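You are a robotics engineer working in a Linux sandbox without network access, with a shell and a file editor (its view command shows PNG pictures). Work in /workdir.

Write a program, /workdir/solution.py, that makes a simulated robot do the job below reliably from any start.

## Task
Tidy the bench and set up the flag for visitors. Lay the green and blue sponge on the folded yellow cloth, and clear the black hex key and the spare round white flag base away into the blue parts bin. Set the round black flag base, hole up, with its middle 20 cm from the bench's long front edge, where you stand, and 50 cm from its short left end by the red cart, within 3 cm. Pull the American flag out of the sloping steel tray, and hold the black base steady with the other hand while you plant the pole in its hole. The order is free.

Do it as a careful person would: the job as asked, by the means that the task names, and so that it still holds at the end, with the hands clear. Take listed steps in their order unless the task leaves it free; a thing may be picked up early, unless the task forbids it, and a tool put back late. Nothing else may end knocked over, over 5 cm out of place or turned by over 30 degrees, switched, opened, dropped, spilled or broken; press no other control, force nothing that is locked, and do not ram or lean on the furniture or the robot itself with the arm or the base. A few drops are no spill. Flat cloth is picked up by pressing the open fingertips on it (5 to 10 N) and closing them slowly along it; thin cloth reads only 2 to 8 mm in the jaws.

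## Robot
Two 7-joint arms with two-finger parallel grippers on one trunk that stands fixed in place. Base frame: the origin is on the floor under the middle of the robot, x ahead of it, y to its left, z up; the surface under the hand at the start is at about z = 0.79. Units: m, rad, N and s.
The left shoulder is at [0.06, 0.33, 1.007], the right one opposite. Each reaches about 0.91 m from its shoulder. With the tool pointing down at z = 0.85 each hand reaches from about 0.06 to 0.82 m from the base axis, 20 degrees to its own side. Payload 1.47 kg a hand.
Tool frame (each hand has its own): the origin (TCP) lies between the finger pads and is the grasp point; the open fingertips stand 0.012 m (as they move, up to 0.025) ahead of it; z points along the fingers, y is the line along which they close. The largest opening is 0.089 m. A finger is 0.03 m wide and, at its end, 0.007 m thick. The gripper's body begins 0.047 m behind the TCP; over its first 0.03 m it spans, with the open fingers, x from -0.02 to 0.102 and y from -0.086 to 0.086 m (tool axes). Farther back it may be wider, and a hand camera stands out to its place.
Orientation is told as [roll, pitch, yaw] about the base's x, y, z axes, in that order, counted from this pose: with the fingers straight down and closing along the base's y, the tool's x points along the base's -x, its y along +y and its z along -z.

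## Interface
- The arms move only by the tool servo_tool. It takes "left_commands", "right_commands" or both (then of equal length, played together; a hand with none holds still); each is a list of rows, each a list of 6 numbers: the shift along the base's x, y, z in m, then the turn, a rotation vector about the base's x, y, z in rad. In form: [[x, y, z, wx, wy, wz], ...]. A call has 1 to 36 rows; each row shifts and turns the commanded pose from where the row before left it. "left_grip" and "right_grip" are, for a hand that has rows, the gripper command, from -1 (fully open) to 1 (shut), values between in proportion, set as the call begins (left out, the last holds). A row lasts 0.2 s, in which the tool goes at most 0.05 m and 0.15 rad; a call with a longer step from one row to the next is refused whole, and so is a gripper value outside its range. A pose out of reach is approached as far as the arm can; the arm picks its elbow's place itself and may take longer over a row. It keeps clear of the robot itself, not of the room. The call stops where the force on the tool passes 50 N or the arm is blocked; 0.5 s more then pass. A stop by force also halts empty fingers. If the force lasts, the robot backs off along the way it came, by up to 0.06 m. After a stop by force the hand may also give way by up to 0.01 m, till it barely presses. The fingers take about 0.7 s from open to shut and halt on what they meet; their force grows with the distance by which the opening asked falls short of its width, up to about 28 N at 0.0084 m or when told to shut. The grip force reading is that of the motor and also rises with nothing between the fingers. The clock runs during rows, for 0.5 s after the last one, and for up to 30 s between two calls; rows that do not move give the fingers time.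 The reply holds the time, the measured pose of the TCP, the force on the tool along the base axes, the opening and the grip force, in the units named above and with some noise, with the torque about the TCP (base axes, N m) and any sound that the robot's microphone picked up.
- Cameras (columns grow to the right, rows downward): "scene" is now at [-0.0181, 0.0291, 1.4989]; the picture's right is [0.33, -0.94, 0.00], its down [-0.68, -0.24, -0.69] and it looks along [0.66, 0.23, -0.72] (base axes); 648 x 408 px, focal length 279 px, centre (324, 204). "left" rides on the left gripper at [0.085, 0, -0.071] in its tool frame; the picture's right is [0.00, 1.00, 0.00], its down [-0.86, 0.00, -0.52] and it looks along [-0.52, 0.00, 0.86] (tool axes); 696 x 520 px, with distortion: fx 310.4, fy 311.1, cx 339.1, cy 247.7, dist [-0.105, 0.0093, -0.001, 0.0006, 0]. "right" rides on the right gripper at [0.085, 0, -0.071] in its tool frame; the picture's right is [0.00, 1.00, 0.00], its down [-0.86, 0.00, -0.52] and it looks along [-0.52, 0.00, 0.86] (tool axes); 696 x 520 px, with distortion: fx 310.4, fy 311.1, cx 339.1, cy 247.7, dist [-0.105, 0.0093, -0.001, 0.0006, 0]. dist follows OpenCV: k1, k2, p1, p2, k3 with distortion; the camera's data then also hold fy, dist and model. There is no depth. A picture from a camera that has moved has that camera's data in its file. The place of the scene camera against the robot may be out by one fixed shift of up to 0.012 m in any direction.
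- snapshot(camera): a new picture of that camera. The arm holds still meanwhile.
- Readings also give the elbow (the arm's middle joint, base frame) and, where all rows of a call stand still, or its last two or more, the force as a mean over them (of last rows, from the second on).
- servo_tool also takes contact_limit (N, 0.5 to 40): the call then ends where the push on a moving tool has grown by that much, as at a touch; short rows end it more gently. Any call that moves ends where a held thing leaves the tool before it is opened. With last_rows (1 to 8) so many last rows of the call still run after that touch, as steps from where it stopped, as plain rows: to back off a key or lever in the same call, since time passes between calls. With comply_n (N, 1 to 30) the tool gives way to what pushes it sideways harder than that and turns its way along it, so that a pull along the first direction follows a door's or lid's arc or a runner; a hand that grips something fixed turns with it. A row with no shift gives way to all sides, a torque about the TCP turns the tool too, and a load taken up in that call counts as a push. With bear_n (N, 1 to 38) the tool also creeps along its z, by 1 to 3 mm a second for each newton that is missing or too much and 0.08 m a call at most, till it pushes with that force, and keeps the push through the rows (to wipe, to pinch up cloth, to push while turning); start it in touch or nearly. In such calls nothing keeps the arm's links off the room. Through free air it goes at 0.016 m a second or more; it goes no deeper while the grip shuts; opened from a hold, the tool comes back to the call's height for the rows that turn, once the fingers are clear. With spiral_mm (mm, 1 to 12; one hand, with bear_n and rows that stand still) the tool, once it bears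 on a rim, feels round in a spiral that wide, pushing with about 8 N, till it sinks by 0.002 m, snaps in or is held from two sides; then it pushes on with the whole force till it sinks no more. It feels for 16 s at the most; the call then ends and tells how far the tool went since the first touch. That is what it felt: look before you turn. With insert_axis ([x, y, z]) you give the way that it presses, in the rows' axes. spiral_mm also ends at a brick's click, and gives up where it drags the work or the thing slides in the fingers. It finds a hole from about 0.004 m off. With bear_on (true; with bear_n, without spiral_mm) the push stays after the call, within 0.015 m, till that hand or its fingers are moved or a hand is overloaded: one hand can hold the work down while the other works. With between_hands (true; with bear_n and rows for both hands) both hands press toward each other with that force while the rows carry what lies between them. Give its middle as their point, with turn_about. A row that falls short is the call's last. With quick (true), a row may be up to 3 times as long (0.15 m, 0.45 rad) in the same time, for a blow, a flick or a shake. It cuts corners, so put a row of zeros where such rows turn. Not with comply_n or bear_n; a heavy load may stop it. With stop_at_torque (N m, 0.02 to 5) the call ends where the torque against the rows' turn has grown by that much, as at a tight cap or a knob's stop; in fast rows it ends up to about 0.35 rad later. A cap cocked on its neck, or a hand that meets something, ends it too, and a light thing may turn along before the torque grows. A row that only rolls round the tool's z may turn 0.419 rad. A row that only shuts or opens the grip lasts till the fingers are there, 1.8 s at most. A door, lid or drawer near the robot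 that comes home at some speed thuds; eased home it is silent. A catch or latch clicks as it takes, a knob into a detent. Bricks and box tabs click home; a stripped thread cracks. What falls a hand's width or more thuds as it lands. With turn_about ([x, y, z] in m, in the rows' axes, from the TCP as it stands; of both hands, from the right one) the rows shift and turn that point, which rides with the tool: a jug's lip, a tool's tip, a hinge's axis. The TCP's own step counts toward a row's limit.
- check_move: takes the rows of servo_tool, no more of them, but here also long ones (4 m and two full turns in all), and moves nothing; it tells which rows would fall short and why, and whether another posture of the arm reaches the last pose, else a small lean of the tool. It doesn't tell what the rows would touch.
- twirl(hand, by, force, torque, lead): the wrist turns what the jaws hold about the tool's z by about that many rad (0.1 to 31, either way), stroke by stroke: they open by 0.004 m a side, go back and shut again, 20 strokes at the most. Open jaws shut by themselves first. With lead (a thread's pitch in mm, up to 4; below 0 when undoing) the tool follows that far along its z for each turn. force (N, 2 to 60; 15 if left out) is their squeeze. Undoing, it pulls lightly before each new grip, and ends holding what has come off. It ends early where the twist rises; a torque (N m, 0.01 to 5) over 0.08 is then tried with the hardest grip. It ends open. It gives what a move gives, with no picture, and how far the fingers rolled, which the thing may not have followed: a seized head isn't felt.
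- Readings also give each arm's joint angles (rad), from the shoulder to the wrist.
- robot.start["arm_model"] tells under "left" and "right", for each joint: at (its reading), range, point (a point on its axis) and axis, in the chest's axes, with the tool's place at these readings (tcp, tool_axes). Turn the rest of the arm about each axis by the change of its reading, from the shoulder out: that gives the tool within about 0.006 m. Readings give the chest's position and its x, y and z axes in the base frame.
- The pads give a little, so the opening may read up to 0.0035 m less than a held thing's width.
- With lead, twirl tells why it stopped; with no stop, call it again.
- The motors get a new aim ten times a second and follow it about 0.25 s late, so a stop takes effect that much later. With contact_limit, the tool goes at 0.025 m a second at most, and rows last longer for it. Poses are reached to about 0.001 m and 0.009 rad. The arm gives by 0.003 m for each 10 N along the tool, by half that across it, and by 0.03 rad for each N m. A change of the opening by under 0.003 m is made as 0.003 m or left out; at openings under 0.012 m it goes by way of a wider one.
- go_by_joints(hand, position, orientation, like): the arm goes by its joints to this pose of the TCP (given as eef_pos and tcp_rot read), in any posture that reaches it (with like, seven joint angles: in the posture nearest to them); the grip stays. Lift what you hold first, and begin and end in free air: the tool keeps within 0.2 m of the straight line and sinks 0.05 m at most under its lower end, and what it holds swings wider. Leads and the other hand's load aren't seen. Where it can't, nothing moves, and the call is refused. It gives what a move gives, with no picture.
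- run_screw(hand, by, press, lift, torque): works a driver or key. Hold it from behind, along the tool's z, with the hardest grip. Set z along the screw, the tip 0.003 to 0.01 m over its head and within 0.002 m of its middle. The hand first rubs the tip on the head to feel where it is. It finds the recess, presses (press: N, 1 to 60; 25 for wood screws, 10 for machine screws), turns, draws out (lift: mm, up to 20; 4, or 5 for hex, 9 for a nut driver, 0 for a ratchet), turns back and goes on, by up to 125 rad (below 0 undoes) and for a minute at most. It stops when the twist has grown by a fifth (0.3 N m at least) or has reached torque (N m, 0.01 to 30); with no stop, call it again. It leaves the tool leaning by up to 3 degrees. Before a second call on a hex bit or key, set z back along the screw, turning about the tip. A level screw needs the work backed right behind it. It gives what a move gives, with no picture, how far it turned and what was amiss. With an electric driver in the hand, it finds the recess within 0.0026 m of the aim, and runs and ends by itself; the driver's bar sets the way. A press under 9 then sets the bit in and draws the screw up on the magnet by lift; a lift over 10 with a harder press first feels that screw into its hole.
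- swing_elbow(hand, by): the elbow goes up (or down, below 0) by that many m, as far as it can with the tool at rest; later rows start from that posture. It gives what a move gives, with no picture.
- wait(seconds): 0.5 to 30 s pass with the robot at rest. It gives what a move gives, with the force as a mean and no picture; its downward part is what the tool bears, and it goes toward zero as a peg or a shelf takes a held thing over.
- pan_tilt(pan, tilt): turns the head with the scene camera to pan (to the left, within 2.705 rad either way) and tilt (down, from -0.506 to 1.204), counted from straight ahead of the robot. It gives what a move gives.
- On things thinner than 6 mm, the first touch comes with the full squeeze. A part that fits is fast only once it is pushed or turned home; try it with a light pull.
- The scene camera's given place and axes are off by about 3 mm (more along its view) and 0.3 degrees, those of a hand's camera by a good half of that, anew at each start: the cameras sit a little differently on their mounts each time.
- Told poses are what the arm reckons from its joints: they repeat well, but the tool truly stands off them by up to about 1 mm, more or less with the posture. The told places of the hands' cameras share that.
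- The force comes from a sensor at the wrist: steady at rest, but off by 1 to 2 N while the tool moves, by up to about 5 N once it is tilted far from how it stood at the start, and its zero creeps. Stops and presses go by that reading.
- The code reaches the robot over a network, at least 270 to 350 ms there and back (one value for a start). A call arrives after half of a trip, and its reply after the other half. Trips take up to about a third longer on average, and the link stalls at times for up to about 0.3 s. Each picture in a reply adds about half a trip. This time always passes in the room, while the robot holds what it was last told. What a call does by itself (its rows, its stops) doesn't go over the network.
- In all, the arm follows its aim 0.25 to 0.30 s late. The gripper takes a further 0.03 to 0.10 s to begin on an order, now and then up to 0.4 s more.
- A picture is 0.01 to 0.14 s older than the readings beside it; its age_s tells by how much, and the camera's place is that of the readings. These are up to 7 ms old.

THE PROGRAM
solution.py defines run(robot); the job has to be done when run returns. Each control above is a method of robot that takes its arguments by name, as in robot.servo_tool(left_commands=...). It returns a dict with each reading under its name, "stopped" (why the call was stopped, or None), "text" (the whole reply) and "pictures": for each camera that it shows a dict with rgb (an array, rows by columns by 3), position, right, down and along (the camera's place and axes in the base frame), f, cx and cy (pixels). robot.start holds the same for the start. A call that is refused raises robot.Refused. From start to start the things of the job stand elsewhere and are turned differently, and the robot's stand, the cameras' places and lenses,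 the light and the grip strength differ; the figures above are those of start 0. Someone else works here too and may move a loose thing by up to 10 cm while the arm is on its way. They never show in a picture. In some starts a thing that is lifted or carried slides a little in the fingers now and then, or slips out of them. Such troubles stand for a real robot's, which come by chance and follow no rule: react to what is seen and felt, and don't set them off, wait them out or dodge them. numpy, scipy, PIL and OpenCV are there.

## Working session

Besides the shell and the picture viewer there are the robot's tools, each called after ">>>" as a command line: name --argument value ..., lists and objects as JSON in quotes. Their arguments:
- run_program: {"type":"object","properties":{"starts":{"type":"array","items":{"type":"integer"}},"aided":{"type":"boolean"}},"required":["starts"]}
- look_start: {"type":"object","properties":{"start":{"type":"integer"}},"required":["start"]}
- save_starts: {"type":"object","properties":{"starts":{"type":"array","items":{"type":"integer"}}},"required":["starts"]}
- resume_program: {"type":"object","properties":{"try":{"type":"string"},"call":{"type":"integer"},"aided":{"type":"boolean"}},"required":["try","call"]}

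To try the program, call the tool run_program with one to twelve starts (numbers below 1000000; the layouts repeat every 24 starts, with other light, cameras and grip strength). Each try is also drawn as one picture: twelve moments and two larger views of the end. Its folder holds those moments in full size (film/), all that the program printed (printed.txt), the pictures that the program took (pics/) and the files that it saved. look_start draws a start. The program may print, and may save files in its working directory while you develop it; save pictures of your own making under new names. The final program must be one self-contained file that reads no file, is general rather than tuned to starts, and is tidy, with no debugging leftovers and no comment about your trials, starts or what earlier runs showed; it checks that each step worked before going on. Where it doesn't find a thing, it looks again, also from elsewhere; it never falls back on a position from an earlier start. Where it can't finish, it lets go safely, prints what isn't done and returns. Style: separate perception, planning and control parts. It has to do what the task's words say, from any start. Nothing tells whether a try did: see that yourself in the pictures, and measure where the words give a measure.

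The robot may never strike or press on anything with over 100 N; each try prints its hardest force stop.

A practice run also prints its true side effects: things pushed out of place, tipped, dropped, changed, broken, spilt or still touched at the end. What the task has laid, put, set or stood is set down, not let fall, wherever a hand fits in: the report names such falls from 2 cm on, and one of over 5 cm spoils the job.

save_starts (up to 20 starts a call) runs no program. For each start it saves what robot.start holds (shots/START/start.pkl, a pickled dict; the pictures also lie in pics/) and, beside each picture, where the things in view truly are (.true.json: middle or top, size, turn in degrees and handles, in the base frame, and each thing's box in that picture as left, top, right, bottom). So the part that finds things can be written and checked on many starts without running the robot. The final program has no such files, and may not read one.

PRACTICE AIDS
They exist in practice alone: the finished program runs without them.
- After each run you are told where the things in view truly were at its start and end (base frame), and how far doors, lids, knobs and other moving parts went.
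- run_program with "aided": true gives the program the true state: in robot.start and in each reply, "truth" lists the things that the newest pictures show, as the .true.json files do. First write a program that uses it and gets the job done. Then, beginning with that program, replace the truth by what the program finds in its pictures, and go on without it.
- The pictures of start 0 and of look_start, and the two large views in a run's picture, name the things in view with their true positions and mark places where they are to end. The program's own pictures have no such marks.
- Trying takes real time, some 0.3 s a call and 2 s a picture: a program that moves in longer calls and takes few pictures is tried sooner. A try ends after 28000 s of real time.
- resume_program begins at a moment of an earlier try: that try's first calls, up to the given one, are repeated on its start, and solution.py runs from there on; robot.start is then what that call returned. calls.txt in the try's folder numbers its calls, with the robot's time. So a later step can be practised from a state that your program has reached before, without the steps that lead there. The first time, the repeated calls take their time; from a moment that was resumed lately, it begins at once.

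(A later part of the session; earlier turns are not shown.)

```bash
cd /workdir; sed -n 330,650p src/p3_planning.py; cat src/p4_control.py
```

```text
              + asides[:, None, None] * np.cross(UP, unit(run + 1e-9)) + rises[:, None] * UP)
    turned = np.broadcast_to((turn(shares[:, None] * spin) @ axes)[:, None, None], (*points.shape, 3))
    gaps = hand.gaps(room, points.reshape(-1, 3), turned.reshape(-1, 3, 3), True).reshape(points.shape[:3])
    stretch = arm.stretch(points, turned)
    costs = (20 * rises + 2 * np.abs(asides[:, None]) + crowding(gaps, 0.025) + 3 * ~on_top(bench, points, 0.05)
             + 40 * np.maximum(stretch - 0.69, 0))
    tight = gaps < np.minimum(0.008, 0.15 * np.linalg.norm(points - point, axis=-1) - 0.002)
    costs[tight | (stretch > FULL_STRETCH)] = np.inf
    first = (0, middle, max(int(round((point[2] - floor - rises[0]) / cell)), -1))
    cells = cheapest_way(costs, first, lambda c: c[:2] == (len(shares) - 1, middle)
                         and points[c][2] > setting.point[2] + 0.025)
    return cells and (np.array([points[c] for c in cells]), np.array([turned[c] for c in cells]))


def can_follow(arm, room, joints, points, axes):
    """Whether the arm, from a posture, can take its tool through these poses with its links in the clear."""
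    postures = [joints]
    for point, turned in zip(points, axes):
        (posture,), (good,) = arm.solve(point[None], turned[None], postures[-1][None], 6)
        if not good:
            return False
        postures.append(posture)
    dev_log("route ends at", postures[-1].round(2))  #DEV
    return room.gaps(arm.spheres(np.array(postures))[:, 1:]).min() > 0


def way_up(hand, room, point, axes, height):
    """The shift that raises a hand by a height, slanting where something is over or beside it."""
    ways = height * (UP + np.vstack([np.zeros(3), ring(0.7, 0, 8)]))
    gaps = np.min([hand.gaps(room, point + t * ways, np.tile(axes, (len(ways), 1, 1)), True) - 0.01 * t
                   for t in (0.2, 0.4, 0.7, 1)], 0)
    return ways[np.argmax(np.minimum(gaps, 0.003))]


def pinch(spot, floor, yaw, pitch, roll, width, opening):
    """The pose that shuts the fingertips on `spot`, their lowest corner at the height `floor`."""
    axes = tool_axes(yaw, pitch, roll)
    corners = np.vstack([box((-0.015, 0.015), (-w / 2 - 0.006, w / 2 + 0.006), (fingertip(w),))
                         for w in (width, opening)])
    anchor = axes @ (0.007 * np.clip(pitch / 0.3, -1, 1), 0, fingertip(width) - 0.005)
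    return np.r_[spot[:2] - anchor[:2], floor - (corners @ axes.T)[:, 2].min()], axes


def ways_back(axes, rise):
    """Straight up, or at some cost slanting away as the hand leans; for one that leans far, also nearly level."""
    lean = -axes[:, 2] * (1, 1, 0)
    ways = [(UP * rise, 0.0), ((UP + 1.3 * lean) * rise, 0.1), ((0.4 * UP + 1.3 * lean) * rise, 0.4)]
    return ways[:1 + np.searchsorted((0.15, 0.6), np.linalg.norm(lean))]


def pinch_options(spots, floor, yaws, pitches, rolls, width, opening):
    """Stances for each spot (with its cost) and each way of holding the hand; the first pitch is best."""
    options = []
    for (spot, cost), yaw, pitch, roll in itertools.product(spots, yaws, np.radians(pitches), np.radians(rolls)):
        point, axes = pinch(spot, floor, yaw, pitch, roll, width, opening)
        cost += 1.2 * abs(abs(pitch) - np.radians(abs(pitches[0]))) + 0.5 * max(-pitch, 0) + 5 * abs(roll)
        options += [Stance(point, axes, back, cost + extra) for back, extra in ways_back(axes, 0.11)]
    return options


@dataclass
class Jaws:
    """The openings with which a thing is met, squeezed and let go, and the most that it reads when held."""
    meet: float
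    squeeze: float
    release: float
    widest: float


def jaws_for(name, place=None):
    if name == "sponge":
        width = place.form[1]
        return Jaws(width + 0.024, 0.55 * width, width + 0.016, width + 0.005)
    return Jaws(0.026, 0.0, 0.018, 0.009) if name in THIN else Jaws(0.05, 0.0, 0.04, 0.03)


def grasp_options(name, place):
    """The stances in which a thing can be taken. The costly ones serve far off and under the tray."""
    z, opening = place.point[2], jaws_for(name, place).meet
    both_ways = place.yaw + np.array([0, np.pi])
    if name == "sponge":
        length, width, height = place.form
        spots = [(place.to_base((s * length, 0, 0)), 2.5 * abs(s)) for s in (0, -0.17, 0.17)]
        return pinch_options(spots, z + max(0.003, height - 0.03), both_ways,
                             (0, 15, 30, 42, -15, -30, -42, -52), (0, -9, 9, -18, 18), width - 0.01, opening)
    if name == "key":
        spots = [(place.to_base((s, 0, 0)), 20 * abs(s - 0.008)) for s in (0.008, -0.006, 0.02, -0.02, -0.033)]
        short_arm = [(place.to_base((KEY_LONG / 2, place.form * 0.022, 0)), 1.5)]
        steep = (32, 42, -32, -42, -52, -62)
        return (pinch_options(spots, z + 0.001, both_ways, (22, 0, -22, *steep), (0,), KEY_THICK, opening)
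                + pinch_options(short_arm, z + 0.001, both_ways + np.pi / 2, steep, (0,), KEY_THICK, opening))
    return pinch_options([(place.point, 0.0)], z + 0.012, np.arange(24) * np.pi / 12,
                         (0, 12, 24, 36, -12, -24, -36, -48), (0,), 0.024, opening)


def load_spheres(name, place):
    """Spheres that fill a thing where it lies."""
    if name == "sponge":
        size = np.array(place.form)
        radius = size.min() / 2
        axes = [np.linspace(-s / 2 + radius, s / 2 - radius, int(round(s / radius)) - 1) for s in size]
        local = box(*axes) + UP * size[2] / 2
    elif name == "key":
        radius = 0.004
        local = np.array([(a, 0, 0.003) for a in np.linspace(-1, 1, 8) * (KEY_LONG / 2 - 0.002)]
                         + [(KEY_LONG / 2, place.form * b, 0.003) for b in (0.016, KEY_SHORT - 0.003)])
    elif name == "flag":
        radius = 0.004
        local = box(np.linspace(0, POLE_LENGTH, 24) - POLE_GRIP, (0,), (0.003,))
    else:
        radius = 0.005
        local = ring(DISC_RADIUS - radius, 0.004, 12)
    return np.c_[place.to_base(local), np.full(len(local), radius)]


def sponge_drag_options(place, bench, room):
    """Stances that press the shut fingertips on the sponge; each one's target is a free way toward the front."""
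    leans = np.radians([(30, 0), (-42, 0), (-52, 0), (-62, 0), (0, 50), (0, -50), (0, 66), (0, -66)])
    options = []
    for aside in (-0.3, 0.0, 0.3, 0.7, 1.1):
        way = -DRAG * heading(bench.yaw + aside)
        passed = np.array([load_spheres("sponge", replace(place, point=place.point + t * way)) for t in (0.5, 1)])
        if room.gaps(passed).min() > 0.003 and bench.to_local(place.point + way)[0] > 0.25:
            for share, yaw, lean in itertools.product((0.1, 0.3), np.arange(24) * np.pi / 12, leans):
                point, axes = pinch(place.point + share * way, place.point[2] + place.form[2] - 0.007, yaw, *lean, 0, 0)
                options.append(Stance(point, axes, way + UP * 0.02, abs(aside - 0.2) + np.abs(lean).max(), way))
    gaps = [Hand(0.0).gaps(room, np.array([o.point + UP * 0.02, o.point + o.target]), np.array([o.axes] * 2), True)
            for o in options]
    return [option for option, gap in zip(options, gaps) if gap.min() > 0.004]


@dataclass
class Hold:
    """A thing in a hand: where it lay, and the pose and the opening with which it was taken."""
    name: str
    place: Place
    point: np.ndarray
    axes: np.ndarray
    width: float = 0.0

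    def spheres(self):
        spheres = load_spheres(self.name, self.place)
        return np.c_[(spheres[:, :3] - self.point) @ self.axes, spheres[:, 3]]

    def setting_options(self, targets):
        """Stances that put the thing, as level as it lay, at each place (with its cost)."""
        options = []
        for target, cost in targets:
            spin = turn(UP * (target.yaw - self.place.yaw))
            point = target.point + spin @ (self.point - self.place.point)
            options.append(Stance(point, spin @ self.axes, UP * 0.12, cost, target))
        return options


def spots_near(point, reach, cost):
    """The point itself, and at a cost others round it; each with every turn."""
    spots = [(point, 0.0)] + [(point + step, cost) for step in ring(reach, 0, 4)]
    return [(Place(spot, yaw), extra) for spot, extra in spots for yaw in np.arange(18) * np.pi / 9]


def spots_in_bin(name, bin_place):
    if name == "key":
        return [(Place(bin_place.to_base((0.004 + s, 0, z)), bin_place.yaw + flip), 40 * abs(s) + cost)
                for s in (0, -0.006, 0.006) for flip in (0, np.pi)
                for z, cost in ((0.005, 0.0), (0.011, 0.3), (0.017, 0.6), (0.024, 1.4), (0.034, 5.0), (0.048, 7.0))]
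    return [(Place(bin_place.to_base((0.004 + s, 0, 0.012)), bin_place.yaw + yaw), 10 * abs(s))
            for s in (0, -0.015, 0.015) for yaw in np.arange(24) * np.pi / 12]


def clear_spots(bench, room, middle):
    """The roomiest spots on the bench near the given middle, each with every turn."""
    points = bench.to_base(box(np.arange(0.08, 0.36, 0.03), np.arange(-0.75, -0.2, 0.03), (0,)))
    gaps = room.gaps(np.c_[points + UP * 0.004, np.zeros(len(points))][:, None])
    costs = 20 * np.maximum(0.11 - gaps, 0) + 3 * np.abs(points[:, 1]) + np.linalg.norm(points - middle, axis=1)
    best = []
    for i in np.argsort(costs):
        if len(best) < 10 and all(np.linalg.norm(points[i] - points[k]) > 0.04 for k in best):
            best.append(i)
    return [(Place(points[i], yaw), costs[i]) for i in best for yaw in np.arange(12) * np.pi / 6]


def follow_thing(name, stance, before, after):
    """A stance carried along with the thing that it is meant for; None if that has moved far."""
    angle = 0.0 if name in ("white", "black") else wrap(after.yaw - before.yaw, np.pi)
    if after.distance(before) > 0.014 or abs(angle) > 0.25:
        return None
    spin = turn(UP * angle)
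    return replace(stance, point=after.point + spin @ (stance.point - before.point), axes=spin @ stance.axes)


POLE_OPENING, BASE_OPENING = 0.034, 0.046
HOVER = 0.06
SLANT = np.radians(48)


def pole_options(pole):
    """Stances that take the bare pole at a slant, the camera below the hand."""
    options = []
    for bearing, slant, (distance, cost) in itertools.product(np.radians(np.arange(-60, 61, 15)), (48, 56),
                                                              ((POLE_GRIP, 0.0), (POLE_GRIP + 0.012, 0.3))):
        axes = align(UP, pole.axis) @ tool_axes(bearing, np.radians(slant))
        options.append(Stance(pole.at(distance) - 0.011 * axes[:, 2], axes, -0.07 * unit(axes[:, 2] * (1, 1, 0.5)),
                              cost + 0.6 * abs(bearing + 0.15) + 0.02 * (slant - 48)))
    return options


def lifting_options(pole, for_planting):
    """Stances that take a fallen pole from above: so that it sits as one from the tray does, or in any way."""
    yaw, slope = np.arctan2(pole.axis[1], pole.axis[0]), np.degrees(np.arcsin(pole.axis[2]))
    if for_planting:
        shifts, ways = (0, -0.015, 0.015, 0.03), [(yaw, slope - np.array([42, 34, 27]))]
    else:
        pitches = np.array([22, 0, 32, 42, -22, -32, -42])
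        shifts, ways = (0.03, 0.01, -0.015, -0.045, -0.07), [(yaw, pitches + slope), (yaw + np.pi, pitches - slope)]
    options = []
    for shift, (bearing, pitches) in itertools.product(shifts, ways):
        spot = pole.at(POLE_GRIP + shift)
        floor = BENCH_Z + 0.001 if spot[2] < BENCH_Z + 0.012 else spot[2] - POLE_RADIUS
        options += pinch_options([(spot, 25 * abs(shift - shifts[0]))], floor, [bearing], pitches, (0,),
                                 2 * POLE_RADIUS, jaws_for("flag").meet)
    return options


def flag_drag_options(pole, bench, room):
    """Stances that put the shut fingertips on the lying flag's cloth, with room to draw it away from the pole."""
    spots = [(pole.at(0.2) + out * pole.fly, 10 * out) for out in (0.04, 0.06, 0.09)]
    options = [replace(option, target=DRAG * pole.fly) for option in
               pinch_options(spots, BENCH_Z + 0.002, np.arange(12) * np.pi / 6, (0, 15, 30), (0,), 0.0, 0.0)]
    ends = np.array([option.point + option.target for option in options])
    gaps = Hand(0.0).gaps(room, ends, np.array([option.axes for option in options]), True)
    return list(itertools.compress(options, (gaps > 0.005) & on_top(bench, ends, 0.03)))


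def as_lying(held):
    """The hold with which a pole, given in the tool's frame, is laid down level."""
    axis = TOOL_DOWN @ held.axis
    axes = align(axis, unit(axis * (1, 1, 0))) @ TOOL_DOWN
    under = axes @ held.at(POLE_GRIP) - UP * POLE_RADIUS
    under[2] = min(under[2], (box((-0.015, 0.015), (0,), (fingertip(0),)) @ axes.T)[:, 2].min())
    return Hold("flag", Place(under, np.arctan2(axis[1], axis[0])), np.zeros(3), axes)


def sits_well(held):
    """Whether a pole, given in the tool's frame, can be planted as it is held."""
    return 0.55 < np.arccos(-held.axis[2]) < 1.2 and 0.075 < np.linalg.norm(held.tip) < 0.15


def waiting_options(arm):
    """Stances in which a hand waits with the flag upright, out to its own side."""
    return [Stance(arm.shoulder + (0.5, 0.2 * np.sign(arm.shoulder[1]), 0.17), tool_axes(bearing, SLANT), np.zeros(3))
            for bearing in np.radians(np.arange(-20, 81, 20))]


def steadying_options(place):
    """Stances that hold a base's boss from the side with the fingertips, leaving the hole free."""
    options = []
    for bearing in np.radians(np.arange(20, 171, 10)):
        point = place.point + UP * 0.047 - 0.003 * heading(bearing)
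        axes = tool_axes(bearing, np.radians(47))
        options += [Stance(point, axes, UP * 0.08 - reach * heading(bearing), cost, bearing)
                    for reach, cost in ((0.055, 0.0), (0.03, 0.5))]
    return options


def planting_options(held, axes, place, opposite, room):
    """Stances with the held pole upright on the floor of the base's hole, well apart from the other hand.
    Those count as better from whose way back the hand's camera sees the base."""
    upright = align(axes @ held.axis, UP) @ axes
    upright = turn(-UP * np.arctan2(upright[1, 2], upright[0, 2])) @ upright
    options = []
    for apart in np.radians(np.arange(90, 151, 10)):
        bearing = opposite - apart
        turned = turn(UP * bearing) @ upright
        point = place.point + UP * (BOSS_HEIGHT - HOLE_DEPTH) - turned @ held.tip
        back = UP * (HOLE_DEPTH + HOVER) - 0.085 * heading(bearing)
        eye = point + back + tool_axes(bearing, SLANT) @ CAMERA_AT
        rim = [place.point - DISC_RADIUS * heading(bearing + aside) for aside in (-1.4, -0.7, 0, 0.7, 1.4)]
        hidden = np.mean([room.blocks(eye[None], spot) for spot in rim])
        options.append(Stance(point, turned, back, 2 * abs(apart - np.radians(120)) + 2 * hidden))
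    return options


def base_outlook(planting, place, slant):
    """The pose, as high as a planting's way back and at no greater slant, from which the camera sees the base."""
    bearing = np.arctan2(planting.axes[1, 2], planting.axes[0, 2])
    axes = turn(heading(bearing + np.pi / 2) * max(np.arccos(-planting.axes[2, 2]) - slant, 0)) @ planting.axes
    eye = axes @ CAMERA_AT
    distance = (planting.point + planting.back + eye - place.point)[2] / -axes[2, 2]
    return place.point - distance * axes[:, 2] - eye, axes


class HoleGuess:
    """Where the hole may be, about a first estimate, given the spots at which the pole didn't go in."""

    def __init__(self, spread=0.001, play=0.0006):
        steps = np.arange(-20, 21) * 0.0002
        self.spots = box(steps, steps, (0,))[:, :2]
        self.odds = np.exp(-np.linalg.norm(self.spots, axis=1) / spread)
        self.play = play

    def rule_out(self, spot):
        self.odds *= 1 - 0.85 * np.exp(-(np.linalg.norm(self.spots - spot, axis=1) / self.play) ** 4)

    def best(self):
        side = int(np.sqrt(len(self.odds)))
        return self.spots[np.argmax(cv2.GaussianBlur(self.odds.reshape(side, side), (0, 0), 2))]


def viewing_options(target, distance, bearings, pitches, room):
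    """Stances from which the hand's camera sees a point just past the fingertips; the first pitch is best."""
    sight = unit((-0.36, 0, 0.93))
    options = []
    for yaw, pitch, reach in itertools.product(bearings, np.radians(pitches), (1, 0.75)):
        axes = tool_axes(yaw, pitch)
        point = target - axes @ (CAMERA_AT + sight * distance * reach)
        options.append(Stance(point, axes, np.zeros(3), 0.8 * abs(pitch - np.radians(pitches[0])) + 1 - reach))
    eyes = np.array([o.point + o.axes @ CAMERA_AT for o in options])
    return [o for o, hidden in zip(options, room.blocks(eyes, target + UP * 0.04)) if not hidden]
# ======================================================================================
# Control
# ======================================================================================

class Mishap(Exception):
    """A step did not end as it should."""


class Refusal(Mishap):
    """The robot would not make a move."""


class Slip(Mishap):
    """A hand lost what it held, or is about to."""


class Skew(Mishap):
    """The pole doesn't sit in the hand as it should."""


class Body:
    """The robot's controls, with its latest readings and what each hand holds."""

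    def __init__(self, robot):
        self.robot, self.readings = robot, robot.start
        self.arms = {side: Arm(robot.start, side) for side in SIDES}
        self.holds = dict.fromkeys(SIDES)

    def call(self, control, **arguments):
        """Runs one of the robot's controls, and checks that what was held is still held."""
        try:
            reply = getattr(self.robot, control)(**arguments)
        except self.robot.Refused as refusal:
            dev_log("REFUSED", control, refusal)  #DEV
            raise Refusal(f"a move was refused ({refusal})") from refusal
        if "left_eef_pos" in reply:
            self.readings = reply
        dev_call(self, control, arguments, reply)  #DEV
        for side in SIDES:
            if self.holds[side] and not self.grips(side):
                self.holds[side] = None
                raise Slip(f"the {side} hand lost what it held")
        return reply

    def reading(self, side, name):
        return np.array(self.readings[f"{side}_{name}"], float)

    def joints(self, side):
        return self.reading(side, "joint angles")

    def width(self, side):
        return float(self.reading(side, "width"))

    def grips(self, side):
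        return self.width(side) > 0.0015 and self.reading(side, "grip_force") > 1.5

    def pose(self, side):
        axes = Rotation.from_euler("xyz", self.reading(side, "tcp_rot")).as_matrix() @ TOOL_DOWN
        return self.reading(side, "eef_pos"), axes

    def hand(self, side):
        hold = self.holds[side]
        return Hand(self.width(side), hold.spheres()) if hold else Hand(self.width(side))

    def spheres(self, side):
        return whole_arm(self.arms[side], self.hand(side), self.joints(side), *self.pose(side))

    def own_hand(self, camera):
        """Spheres of the hand on which a camera rides."""
        opening = self.width(camera)
        return carry(np.vstack([finger_spheres(opening), palm_spheres(opening)[:-2]]), *self.pose(camera))

    def in_the_way(self, camera):
        """Spheres of the robot that may hide things from a camera."""
        spheres = [self.own_hand(side) if side == camera else self.spheres(side) for side in SIDES]
        return np.vstack(spheres) + (0, 0, 0, 0.003)

    def picture(self, camera):
        return self.call("snapshot", camera=camera)["pictures"][camera]

    def trace(self, side, points, axes, step, limit=None):
        """Moves the tool straight from pose to pose; with a limit, only till it touches. True if it got through."""
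        poses, rows = [self.pose(side), *zip(points, axes)], []
        for (start, start_axes), (end, end_axes) in zip(poses, poses[1:]):
            shift, spin = end - start, turn_between(start_axes, end_axes)
            count = int(np.ceil(max(np.linalg.norm(shift) / step, np.linalg.norm(spin) / 0.07, 1)))
            rows += [(np.r_[shift, spin] / count).tolist()] * count
        guard = {} if limit is None else {"contact_limit": limit}
        return not any(self.call("servo_tool", **{f"{side}_commands": rows[i:i + 36]}, **guard)["stopped"]
                       for i in range(0, len(rows), 36))

    def check_seat(self, side):
        """A base that slides down between the fingers reads narrower, by the taper of its boss."""
        hold, width = self.holds[side], self.width(side)
        lost = min(hold.width, 2 * BOSS_RADIUS) - width
        if lost > 0.002:
            self.holds[side] = replace(hold, point=hold.point + UP * lost / BOSS_TAPER, width=width)
            raise Slip(f"it slides out of the {side} hand")

    def carry_along(self, side, points, axes):
        """Takes a load through these poses, a short stretch at a time. True if it got to the last."""
        for i in range(0, len(points), 5):
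            self.check_seat(side)
            if not self.trace(side, points[i:i + 5], axes[i:i + 5], 0.011):
                return False
        return np.linalg.norm(self.pose(side)[0] - points[-1]) < 0.008

    def glide(self, side, point, axes=None, step=0.03, limit=None):
        return self.trace(side, [point], [self.pose(side)[1] if axes is None else axes], step, limit)

    def shift(self, side, by, **how):
        return self.glide(side, self.pose(side)[0] + by, **how)

    def grip(self, side, opening):
        """Drives the fingers toward an opening."""
        command = float(np.clip(1 - 2 * opening / FULL_OPENING, -1, 1))
        self.call("servo_tool", **{f"{side}_commands": [[0.0] * 6] * 4, f"{side}_grip": command})

    def let_go(self, side, opening):
        self.holds[side] = None
        self.grip(side, opening)

    def hop(self, side, joints):
        """Goes to a posture by the joints; where that is refused, in halves and at last by the tool.
        False if the arm reaches the pose in another posture."""
        (point,), (axes,) = self.arms[side].pose(joints)
        angles = Rotation.from_matrix(axes @ TOOL_DOWN).as_euler("xyz")
        try:
            arrived = not self.call("go_by_joints", hand=side, position=point.tolist(),
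                                    orientation=angles.tolist(), like=joints.tolist())["stopped"]
        except Refusal:
            if np.abs(joints - self.joints(side)).max() > 0.3:
                return self.hop(side, (joints + self.joints(side)) / 2) and self.hop(side, joints)
            arrived = self.glide(side, point, axes, step=0.015)
        if not arrived:
            raise Mishap(f"the {side} arm was stopped on its way")
        return np.abs(self.joints(side) - joints).max() < 0.5

    def follow(self, side, path):
        """Goes through the postures of a path. False as soon as the arm strays from them."""
        return all(self.hop(side, joints) for joints in split_path(self.arms[side], path))
```

```bash
cd /workdir; sed -n 1,420p src/p5_job.py
```

```text
# ======================================================================================
# The job
# ======================================================================================

WORDS = {"sponge": "the sponge", "cloth": "the cloth", "bin": "the parts bin", "key": "the hex key",
         "white": "the white base", "black": "the black base", "flag": "the flag"}
TASKS = {"sponge": "laying the sponge on the cloth", "key": "putting the hex key in the bin",
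         "white": "putting the white base in the bin", "black": "setting the black base in its place",
         "flag": "planting the flag"}
RESTS_ON = {"sponge": ("cloth",), "key": (), "white": ("key",), "black": (), "flag": ()}
LOOKOUTS = ((0.42, -0.68), (0.28, -0.28), (0.22, -0.58), (0.50, -0.42), (0.38, -0.10), (0.15, -0.85))
ALL_ROUND = np.arange(12) * np.pi / 6
TOWARD_TRAY = [("left", bearing) for bearing in (-0.75, -0.1, 0.35, -1.05, -0.4, 0.6, 1.2)]
TOWARD_BASE = [("left", -0.9), ("right", 1.3), ("right", 0.9), ("left", -0.5), ("left", -1.4), ("right", 1.8)]


def other(side):
    return SIDES[1 - SIDES.index(side)]


class Worker:
    """Looking and getting about."""

    def __init__(self, robot):
        self.body = Body(robot)
        self.scene = None
        self.start = robot.start
        self.gains = {camera: View(picture, self.body.in_the_way(camera)).gains(in_front)
                      for camera, picture in self.start["pictures"].items()}
        self.failed = []
        self.passed = {side: [] for side in SIDES}

    def free_hands(self):
        return [side for side in SIDES if self.body.holds[side] is None]

    def balanced(self, view):
        return view.balance(lambda points: on_top(self.scene.bench, points, 0.01))

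    def view(self, camera, picture=None):
        """A view of the bench, without what the robot, its load and the tray hide."""
        picture = picture or self.body.picture(camera)
        view = View(picture, self.body.in_the_way(camera), self.scene.tray, self.gains[camera])
        hold = self.body.holds[camera]
        if hold:
            margin = 0.003 if isinstance(hold, Pole) else 0.008
            view.hide(carry(hold.spheres(), *self.body.pose(camera)) + (0, 0, 0, margin))
        return self.balanced(view)

    def room(self, side, without=(), alone=False):
        spheres = np.zeros((0, 4)) if alone else self.body.spheres(other(side)) + (0, 0, 0, 0.005)
        return Room(self.scene.solids(without), spheres)

    def stances(self, side, hand, room, options, **how):
        """The options that can be taken, the best first; those like a failed one count as worse."""
        options = [replace(o, cost=o.cost + 1.5 * sum(o.is_like(f) for f in self.failed)) for o in options]
        return settle(self.body.arms[side], hand, room, options, **how)

    def travel(self, side, joints):
        """Takes an arm to a posture by a free way, which is planned anew if the arm strays from it."""
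        body, arm = self.body, self.body.arms[side]
        for _ in range(3):
            points, axes = arm.pose(np.array([body.joints(side), joints]))
            if (np.abs(joints - body.joints(side)).max() < 0.2 and np.linalg.norm(points[0] - points[1]) < 0.002
                    and np.abs(axes[0] - axes[1]).max() < 0.01):
                return
            path = find_path(arm, body.hand(side), self.room(side), body.joints(side), joints, self.passed[side][-8:])
            if path is None:
                raise Mishap(f"there is no free way for the {side} arm")
            self.passed[side] += path[:-1]
            if body.follow(side, path):
                return
            dev_log("ASTRAY", body.joints(side), path)  #DEV
        raise Mishap(f"the {side} arm did not get where it was sent")

    def rise(self, side):
        """Takes a hand that is down at the bench up into free air."""
        point, axes = self.body.pose(side)
        height = BENCH_Z + 0.14 - point[2]
        if height > 0.015:
            way = way_up(self.body.hand(side), self.room(side), point, axes, height)
            self.body.shift(side, way, step=0.005, limit=6)

    def park(self, side):
        self.travel(side, parking_joints(self.body.arms[side]))

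    def go_to(self, side, stance, opening):
        """Brings a hand, so far open, to the way back from a stance; the other one makes room."""
        self.park(other(side))
        self.body.grip(side, opening)
        self.travel(side, stance.joints)

    def aim(self, target, sides, bearings=ALL_ROUND, pitches=(-8, 10, 30, 50), distance=0.36, alone=True):
        """Brings one of the hands' cameras to bear on a point, as a rule with the other arm out of the way.
        Tells which, or None if none can."""
        choices = []
        for side in sides:
            options = viewing_options(target, distance, bearings, pitches, self.room(side, ("flag",), True))
            choices += [(stance.cost + 0.15 * np.abs(stance.joints - self.body.joints(side)).max(), side, stance)
                        for stance in self.stances(side, self.body.hand(side), self.room(side, alone=alone), options)]
        if not choices:
            return None
        _, side, stance = min(choices, key=lambda choice: choice[0])
        if alone:
            self.park(other(side))
        self.travel(side, stance.joints)
        return side

    def notice(self, names, views, area=None):
        """Updates the places of those of the things that the views show, and names them."""
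        seen = []
        for name in FINDERS:
            if name in names:
                place = self.scene.find(name, views, area)
                dev_seen(self, name, place)  #DEV
                if place:
                    self.scene.places[name] = place
                    seen.append(name)
        return seen

    def review_supports(self, view):
        """Updates the places of the cloth and the bin, if a view shows them whole or shows them gone."""
        for name in SUPPORTS.keys() & self.scene.places.keys():
            place = self.scene.find(name, [view], around(self.scene.places[name].point, 0.17))
            if place and (place.quality > 0.9 or self.scene.is_gone(name, view)):
                dev_seen(self, name, place)  #DEV
                self.scene.places[name] = place

    def search(self, name, near=None):
        """Looks for a thing near a point, then all over the bench and from several sides."""
        self.scene.places.pop(name, None)
        targets = ([] if near is None else [near]) + [self.scene.bench.to_base((*spot, 0)) for spot in LOOKOUTS]
        for bearings, target in itertools.product((ALL_ROUND, (0.9, 1.4), (-0.9, -1.4)), targets):
            side = self.aim(target, self.free_hands(), bearings)
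            if side:
                view = self.view(side)
                self.review_supports(view)
                if self.notice([name], [view]):
                    return
        raise Mishap(f"{WORDS[name]} was not found")

    def bench_from(self, pictures):
        return find_bench([View(picture, self.body.in_the_way(camera), gains=self.gains[camera]).balance(in_front)
                           for camera, picture in pictures.items()])

    def survey(self):
        """Finds the bench and what is on it."""
        pictures = {side: self.start["pictures"][side] for side in SIDES}
        bench = self.bench_from(pictures)
        for pan in (0.5, 0.1, 0.9):
            if bench is None:
                self.body.call("pan_tilt", pan=pan, tilt=0.95)
                bench = self.bench_from({camera: self.body.picture(camera) for camera in ("scene", *SIDES)})
        if bench is None:
            raise Mishap("the bench was not found")
        self.scene = Scene(bench)
        dev_bench(self)  #DEV
        self.notice(FINDERS, [self.view(side, picture) for side, picture in pictures.items()])
        for side in sorted(SIDES, key=lambda s: -abs(self.body.pose(s)[0][1])):
            self.park(side)
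        for spot in LOOKOUTS[:2]:
            missing = [name for name in FINDERS if name not in self.scene.places]
            side = missing and self.aim(bench.to_base((*spot, 0)), SIDES)
            if side:
                self.notice(missing, [self.view(side)])


class Tidier(Worker):
    """Taking things and setting them down."""

    def targets(self, name):
        if HOMES[name] is None:
            return spots_near(self.scene.goal(), 0.012, 1.0)
        home = self.scene.places[HOMES[name]]
        if name == "sponge":
            return spots_near(home.point + UP * CLOTH[2], 0.015, 0.5)
        return spots_in_bin(name, home)

    def free_spots(self, name):
        return clear_spots(self.scene.bench, self.room("left", (name,), True), self.scene.goal())

    def settings(self, side, hold, targets, joints):
        """The stances that set a load down at the targets; those far from the posture `joints` count as worse."""
        hand = Hand(jaws_for(hold.name, hold.place).release, hold.spheres())
        room = self.room(side, (hold.name, *RESTS_ON[hold.name]), True)
        return sorted((replace(setting, cost=setting.cost + 0.2 * np.abs(setting.working_joints - joints).max())
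                       for setting in self.stances(side, hand, room, hold.setting_options(targets))),
                      key=lambda setting: setting.cost)

    def choose(self, name, targets):
        """The cost, the hand and the grasp with which a thing is best brought to one of the targets."""
        place = self.scene.places[name]
        hand, options = Hand(jaws_for(name, place).meet), grasp_options(name, place)
        plans = []
        for side in self.free_hands():
            grasps = self.stances(side, hand, self.room(side, (name,), True), options, thorough=True)
            for grasp in distinct(grasps)[:24]:
                if plans and grasp.cost + 0.3 > min(plan[0] for plan in plans):
                    break
                hold = Hold(name, place, grasp.point, grasp.axes)
                settings = self.settings(side, hold, targets, grasp.working_joints)
                if settings:
                    plans.append((grasp.cost + settings[0].cost, side, grasp))
        return min(plans, key=lambda plan: plan[0], default=None)

    def plan_move(self, name, may_relay):
        """The hand and the grasp for a thing, and whether it goes by way of a free spot; None if there are none."""
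        direct = self.choose(name, self.targets(name))
        if may_relay and (direct is None or direct[0] > 5.5):
            relay = self.choose(name, self.free_spots(name))
            if relay and (direct is None or relay[0] + 2 < direct[0]):
                return *relay[1:], True
        return direct and (*direct[1:], False)

    def check_place(self, side, name, stance):
        """Looks at the thing that a stance is meant for. Gives the stance, corrected, or None if it has moved."""
        planned, view = self.scene.places[name], self.view(side)
        if self.notice([name], [view], around(planned.point, 0.05 if name == "sponge" else 0.03)):
            return follow_thing(name, stance, planned, self.scene.places[name])
        if not self.scene.is_gone(name, view):
            return stance
        if not self.notice([name], [view]):
            self.search(name, planned.point)
        return None

    def descend(self, side, name, grasp):
        """Brings the open fingers down round a thing, for a thin one not quite. False if they meet something."""
        self.body.glide(side, grasp.point + grasp.back, grasp.axes)
        return self.body.glide(side, grasp.point + UP * 0.005 * (name in THIN), step=0.004, limit=4)

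    def close_on(self, side, name, grasp):
        """Shuts the fingers, for a thin thing right down on what it lies on. Tells whether they hold it."""
        body, jaws = self.body, jaws_for(name, self.scene.places.get(name))
        if name in THIN:
            body.glide(side, grasp.point - UP * 0.005, step=0.001, limit=3)
            body.shift(side, -UP * 0.0007)
        body.grip(side, jaws.squeeze)
        if name in THIN and body.grips(side) and body.reading(side, "grip_force") < 12:
            body.grip(side, 0.013)
            body.shift(side, UP * 0.001)
            body.grip(side, jaws.squeeze)
        if body.grips(side) and body.width(side) < jaws.widest:
            return True
        body.grip(side, jaws.meet)
        return False

    def take(self, side, name, grasp):
        """Picks a thing up. False if it is no longer where the grasp was planned."""
        body = self.body
        self.go_to(side, grasp, jaws_for(name, self.scene.places[name]).meet)
        grasp = self.check_place(side, name, grasp)
        if grasp is None:
            return False
        if (self.descend(side, name, grasp) and not self.scene.is_gone(name, self.view(side))
                and self.close_on(side, name, grasp)):
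            body.holds[side] = Hold(name, self.scene.places.pop(name), *body.pose(side), body.width(side))
            body.shift(side, grasp.back * 0.012 / grasp.back[2], step=0.004)
            return True
        self.failed.append(grasp)
        body.glide(side, grasp.point + grasp.back)
        if not self.notice([name], [self.view(side)]):
            self.search(name, grasp.point)
        return False

    def best_hand(self, name, opening, options):
        """The free hand that takes one of the stances at a thing best, and that stance; or twice None."""
        choices = [(side, stance) for side in self.free_hands()
                   for stance in self.stances(side, Hand(opening), self.room(side, (name,), True), options)[:1]]
        return min(choices, key=lambda choice: choice[1].cost, default=(None, None))

    def drag(self, name, options):
        """Presses the shut fingertips on a thing that they can't get round, and draws it along. False if none can."""
        side, stance = self.best_hand(name, 0.0, options)
        if side is None:
            return False
        dev_plan("drag", side, stance)  #DEV
        self.failed.append(stance)
        self.go_to(side, stance, 0.0)
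        if self.body.glide(side, stance.point + UP * 0.018, step=0.004, limit=4):
            self.body.glide(side, stance.point - UP * 0.006, step=0.001, limit=3.5)
            self.body.shift(side, stance.target, step=0.004, limit=8)
        self.body.glide(side, stance.point + stance.target + UP * stance.back[2], step=0.005, limit=6)
        return True

    def drag_out(self, name):
        """Draws the sponge toward the front, if that is what lies out of reach. Tells whether it was tried."""
        place, room = self.scene.places[name], self.room("left", (name,), True)
        return name == "sponge" and self.drag(name, sponge_drag_options(place, self.scene.bench, room))

    def carry(self, side, targets):
        """Takes what a hand holds to over one of the targets, low above the bench where it can. Tells the setting."""
        body, arm, hold = self.body, self.body.arms[side], self.body.holds[side]
        settings = self.settings(side, hold, targets, body.joints(side))
        if not settings:
            raise Mishap(f"there is no room to set {WORDS[hold.name]} down")
        self.park(other(side))
        room, floor = self.room(side), hold.point[2] - hold.place.point[2] + BENCH_Z
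        for setting in distinct(settings)[:6] if body.pose(side)[0][2] < floor + 0.145 else ():
            route = setting.cost < settings[0].cost + 1.5 and low_route(
                arm, body.hand(side), room, self.scene.bench, body.pose(side), setting, floor)
            dev_log("route", route and np.round((route[0][:, 2] - floor) * 100).astype(int))  #DEV
            if route and can_follow(arm, self.room(side, ("trunk",)), body.joints(side), *route):
                dev_plan(hold.name + " low", side, setting)  #DEV
                if body.carry_along(side, *route):
                    dev_log("arrived at", body.joints(side).round(2))  #DEV
                    return setting
                break
        dev_plan(hold.name + " HIGH", side, settings[0])  #DEV
        self.rise(side)
        self.travel(side, settings[0].joints)
        return settings[0]

    def lower(self, side, setting):
        """Lowers what a hand holds till it rests, and lets go. False if it meets something on the way."""
        body, hold = self.body, self.body.holds[side]
        above = np.r_[setting.point[:2], body.pose(side)[0][2]]
        body.glide(side, above, setting.axes)
        if body.glide(side, setting.point + UP * 0.025, step=0.004, limit=4):
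            body.glide(side, setting.point - UP * 0.006, step=0.0015, limit=2.5)
        dev_log("set down at", round(body.pose(side)[0][2] - setting.point[2], 4))  #DEV
        if body.pose(side)[0][2] > setting.point[2] + 0.021:
            self.failed.append(setting)
            body.glide(side, above, step=0.008)
            return False
        body.let_go(side, jaws_for(hold.name, hold.place).release)
        body.shift(side, UP * 0.03, step=0.01)
        body.glide(side, setting.point + setting.back)
        return True

    def put(self, side, relay):
        """Sets down what a hand holds, and looks where it lies: where it belongs,
        or on a free spot if it is to go by way of one or if the cloth or the bin isn't as it was."""
        hold = self.body.holds[side]
        name, home = hold.name, None if relay else HOMES[hold.name]
        for _ in range(3):
            setting = self.carry(side, self.free_spots(name) if relay else self.targets(name))
            view = home and self.view(side)
            if not (home and self.scene.is_gone(home, view)) and self.lower(side, setting):
                return self.check_setting(side, hold, setting.target, home)
            if home:
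                self.review_supports(view)
                self.put(side, relay=True)
                return self.search(home, setting.target.point)
        raise Mishap(f"{WORDS[name]} could not be set down")

    def check_setting(self, side, hold, target, home):
        """Finds a thing that was just let go. Low in the bin it may be out of sight."""
        view = self.view(side)
        stayed = home is None or not self.scene.is_gone(home, view)
        if not stayed:
            self.search(home, target.point)
        if stayed and self.notice([hold.name], [view], around(target.point, 0.06)):
            return
        if stayed and home == "bin":
            self.scene.places[hold.name] = replace(target, form=hold.place.form)
        else:
            self.search(hold.name, target.point)

    def clear_hands(self):
        """After a mishap: sets down what is held and raises the hands off the bench."""
        for side in SIDES:
            while isinstance(self.body.holds[side], Hold):
                with suppress(Slip):
                    self.put(side, relay=True)
            if self.body.holds[side] is None and self.body.width(side) < 0.01:
                self.body.grip(side, 0.02)
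            self.rise(side)

    def bring(self, name):
        """Brings a thing to where it belongs, even if it is moved or slips. If it fell there, it is set down anew."""
        last_seen, fell, relays, dead_ends = None, False, 0, 0
        for tries in range(12):
            for needed in filter(None, (HOMES[name], name)):
                if needed not in self.scene.places:
                    self.search(needed, last_seen)
            home = self.scene.is_home(name)
            wanted = fell or not self.scene.is_home(name, neatly=tries < 3)
            plan = wanted and self.plan_move(name, relays < 2 and not home)
            if home and not plan:
                return
            dragged = not home and (not plan or plan[1].cost > 4 and tries < 4) and self.drag_out(name)
            if dragged or not plan:
                dead_ends += not dragged
                if dead_ends > 1:
                    raise Mishap(f"no hand can get at {WORDS[name]}")
                self.search(name, self.scene.places[name].point)
                continue
            (side, grasp, relay), fell = plan, False
            dev_plan(name, side, grasp, relay)  #DEV
            try:
                if self.take(side, name, grasp):
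                    relays += relay
                    self.put(side, relay)
            except Mishap as mishap:
                print(f"With {WORDS[name]}: {mishap}.")
                last_seen, fell = np.r_[self.body.pose(side)[0][:2], BENCH_Z], isinstance(mishap, Slip)
                self.failed.append(grasp)
                self.clear_hands()
        raise Mishap("too many tries failed")


class Planter(Tidier):
    """Taking the flag with the left hand, and planting it while the right one holds the base."""

    def __init__(self, robot):
        super().__init__(robot)
        self.flag_left_tray = False
        self.skews = 0

    def park(self, side):
        if isinstance(self.body.holds[side], Pole):
            for stance in self.stances(side, self.body.hand(side), self.room(side, alone=True),
                                       waiting_options(self.body.arms[side]), near=self.body.joints(side))[:1]:
                return self.travel(side, stance.joints)
        return super().park(side)

    def free_spots(self, name):
        """The flag is laid with its heavy end away from the bench's front edge, best where the left hand gets it."""
        if name != "flag":
            return super().free_spots(name)
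        hand, room, spots = Hand(jaws_for("flag").meet), self.room("left", ("flag",), True), []
```

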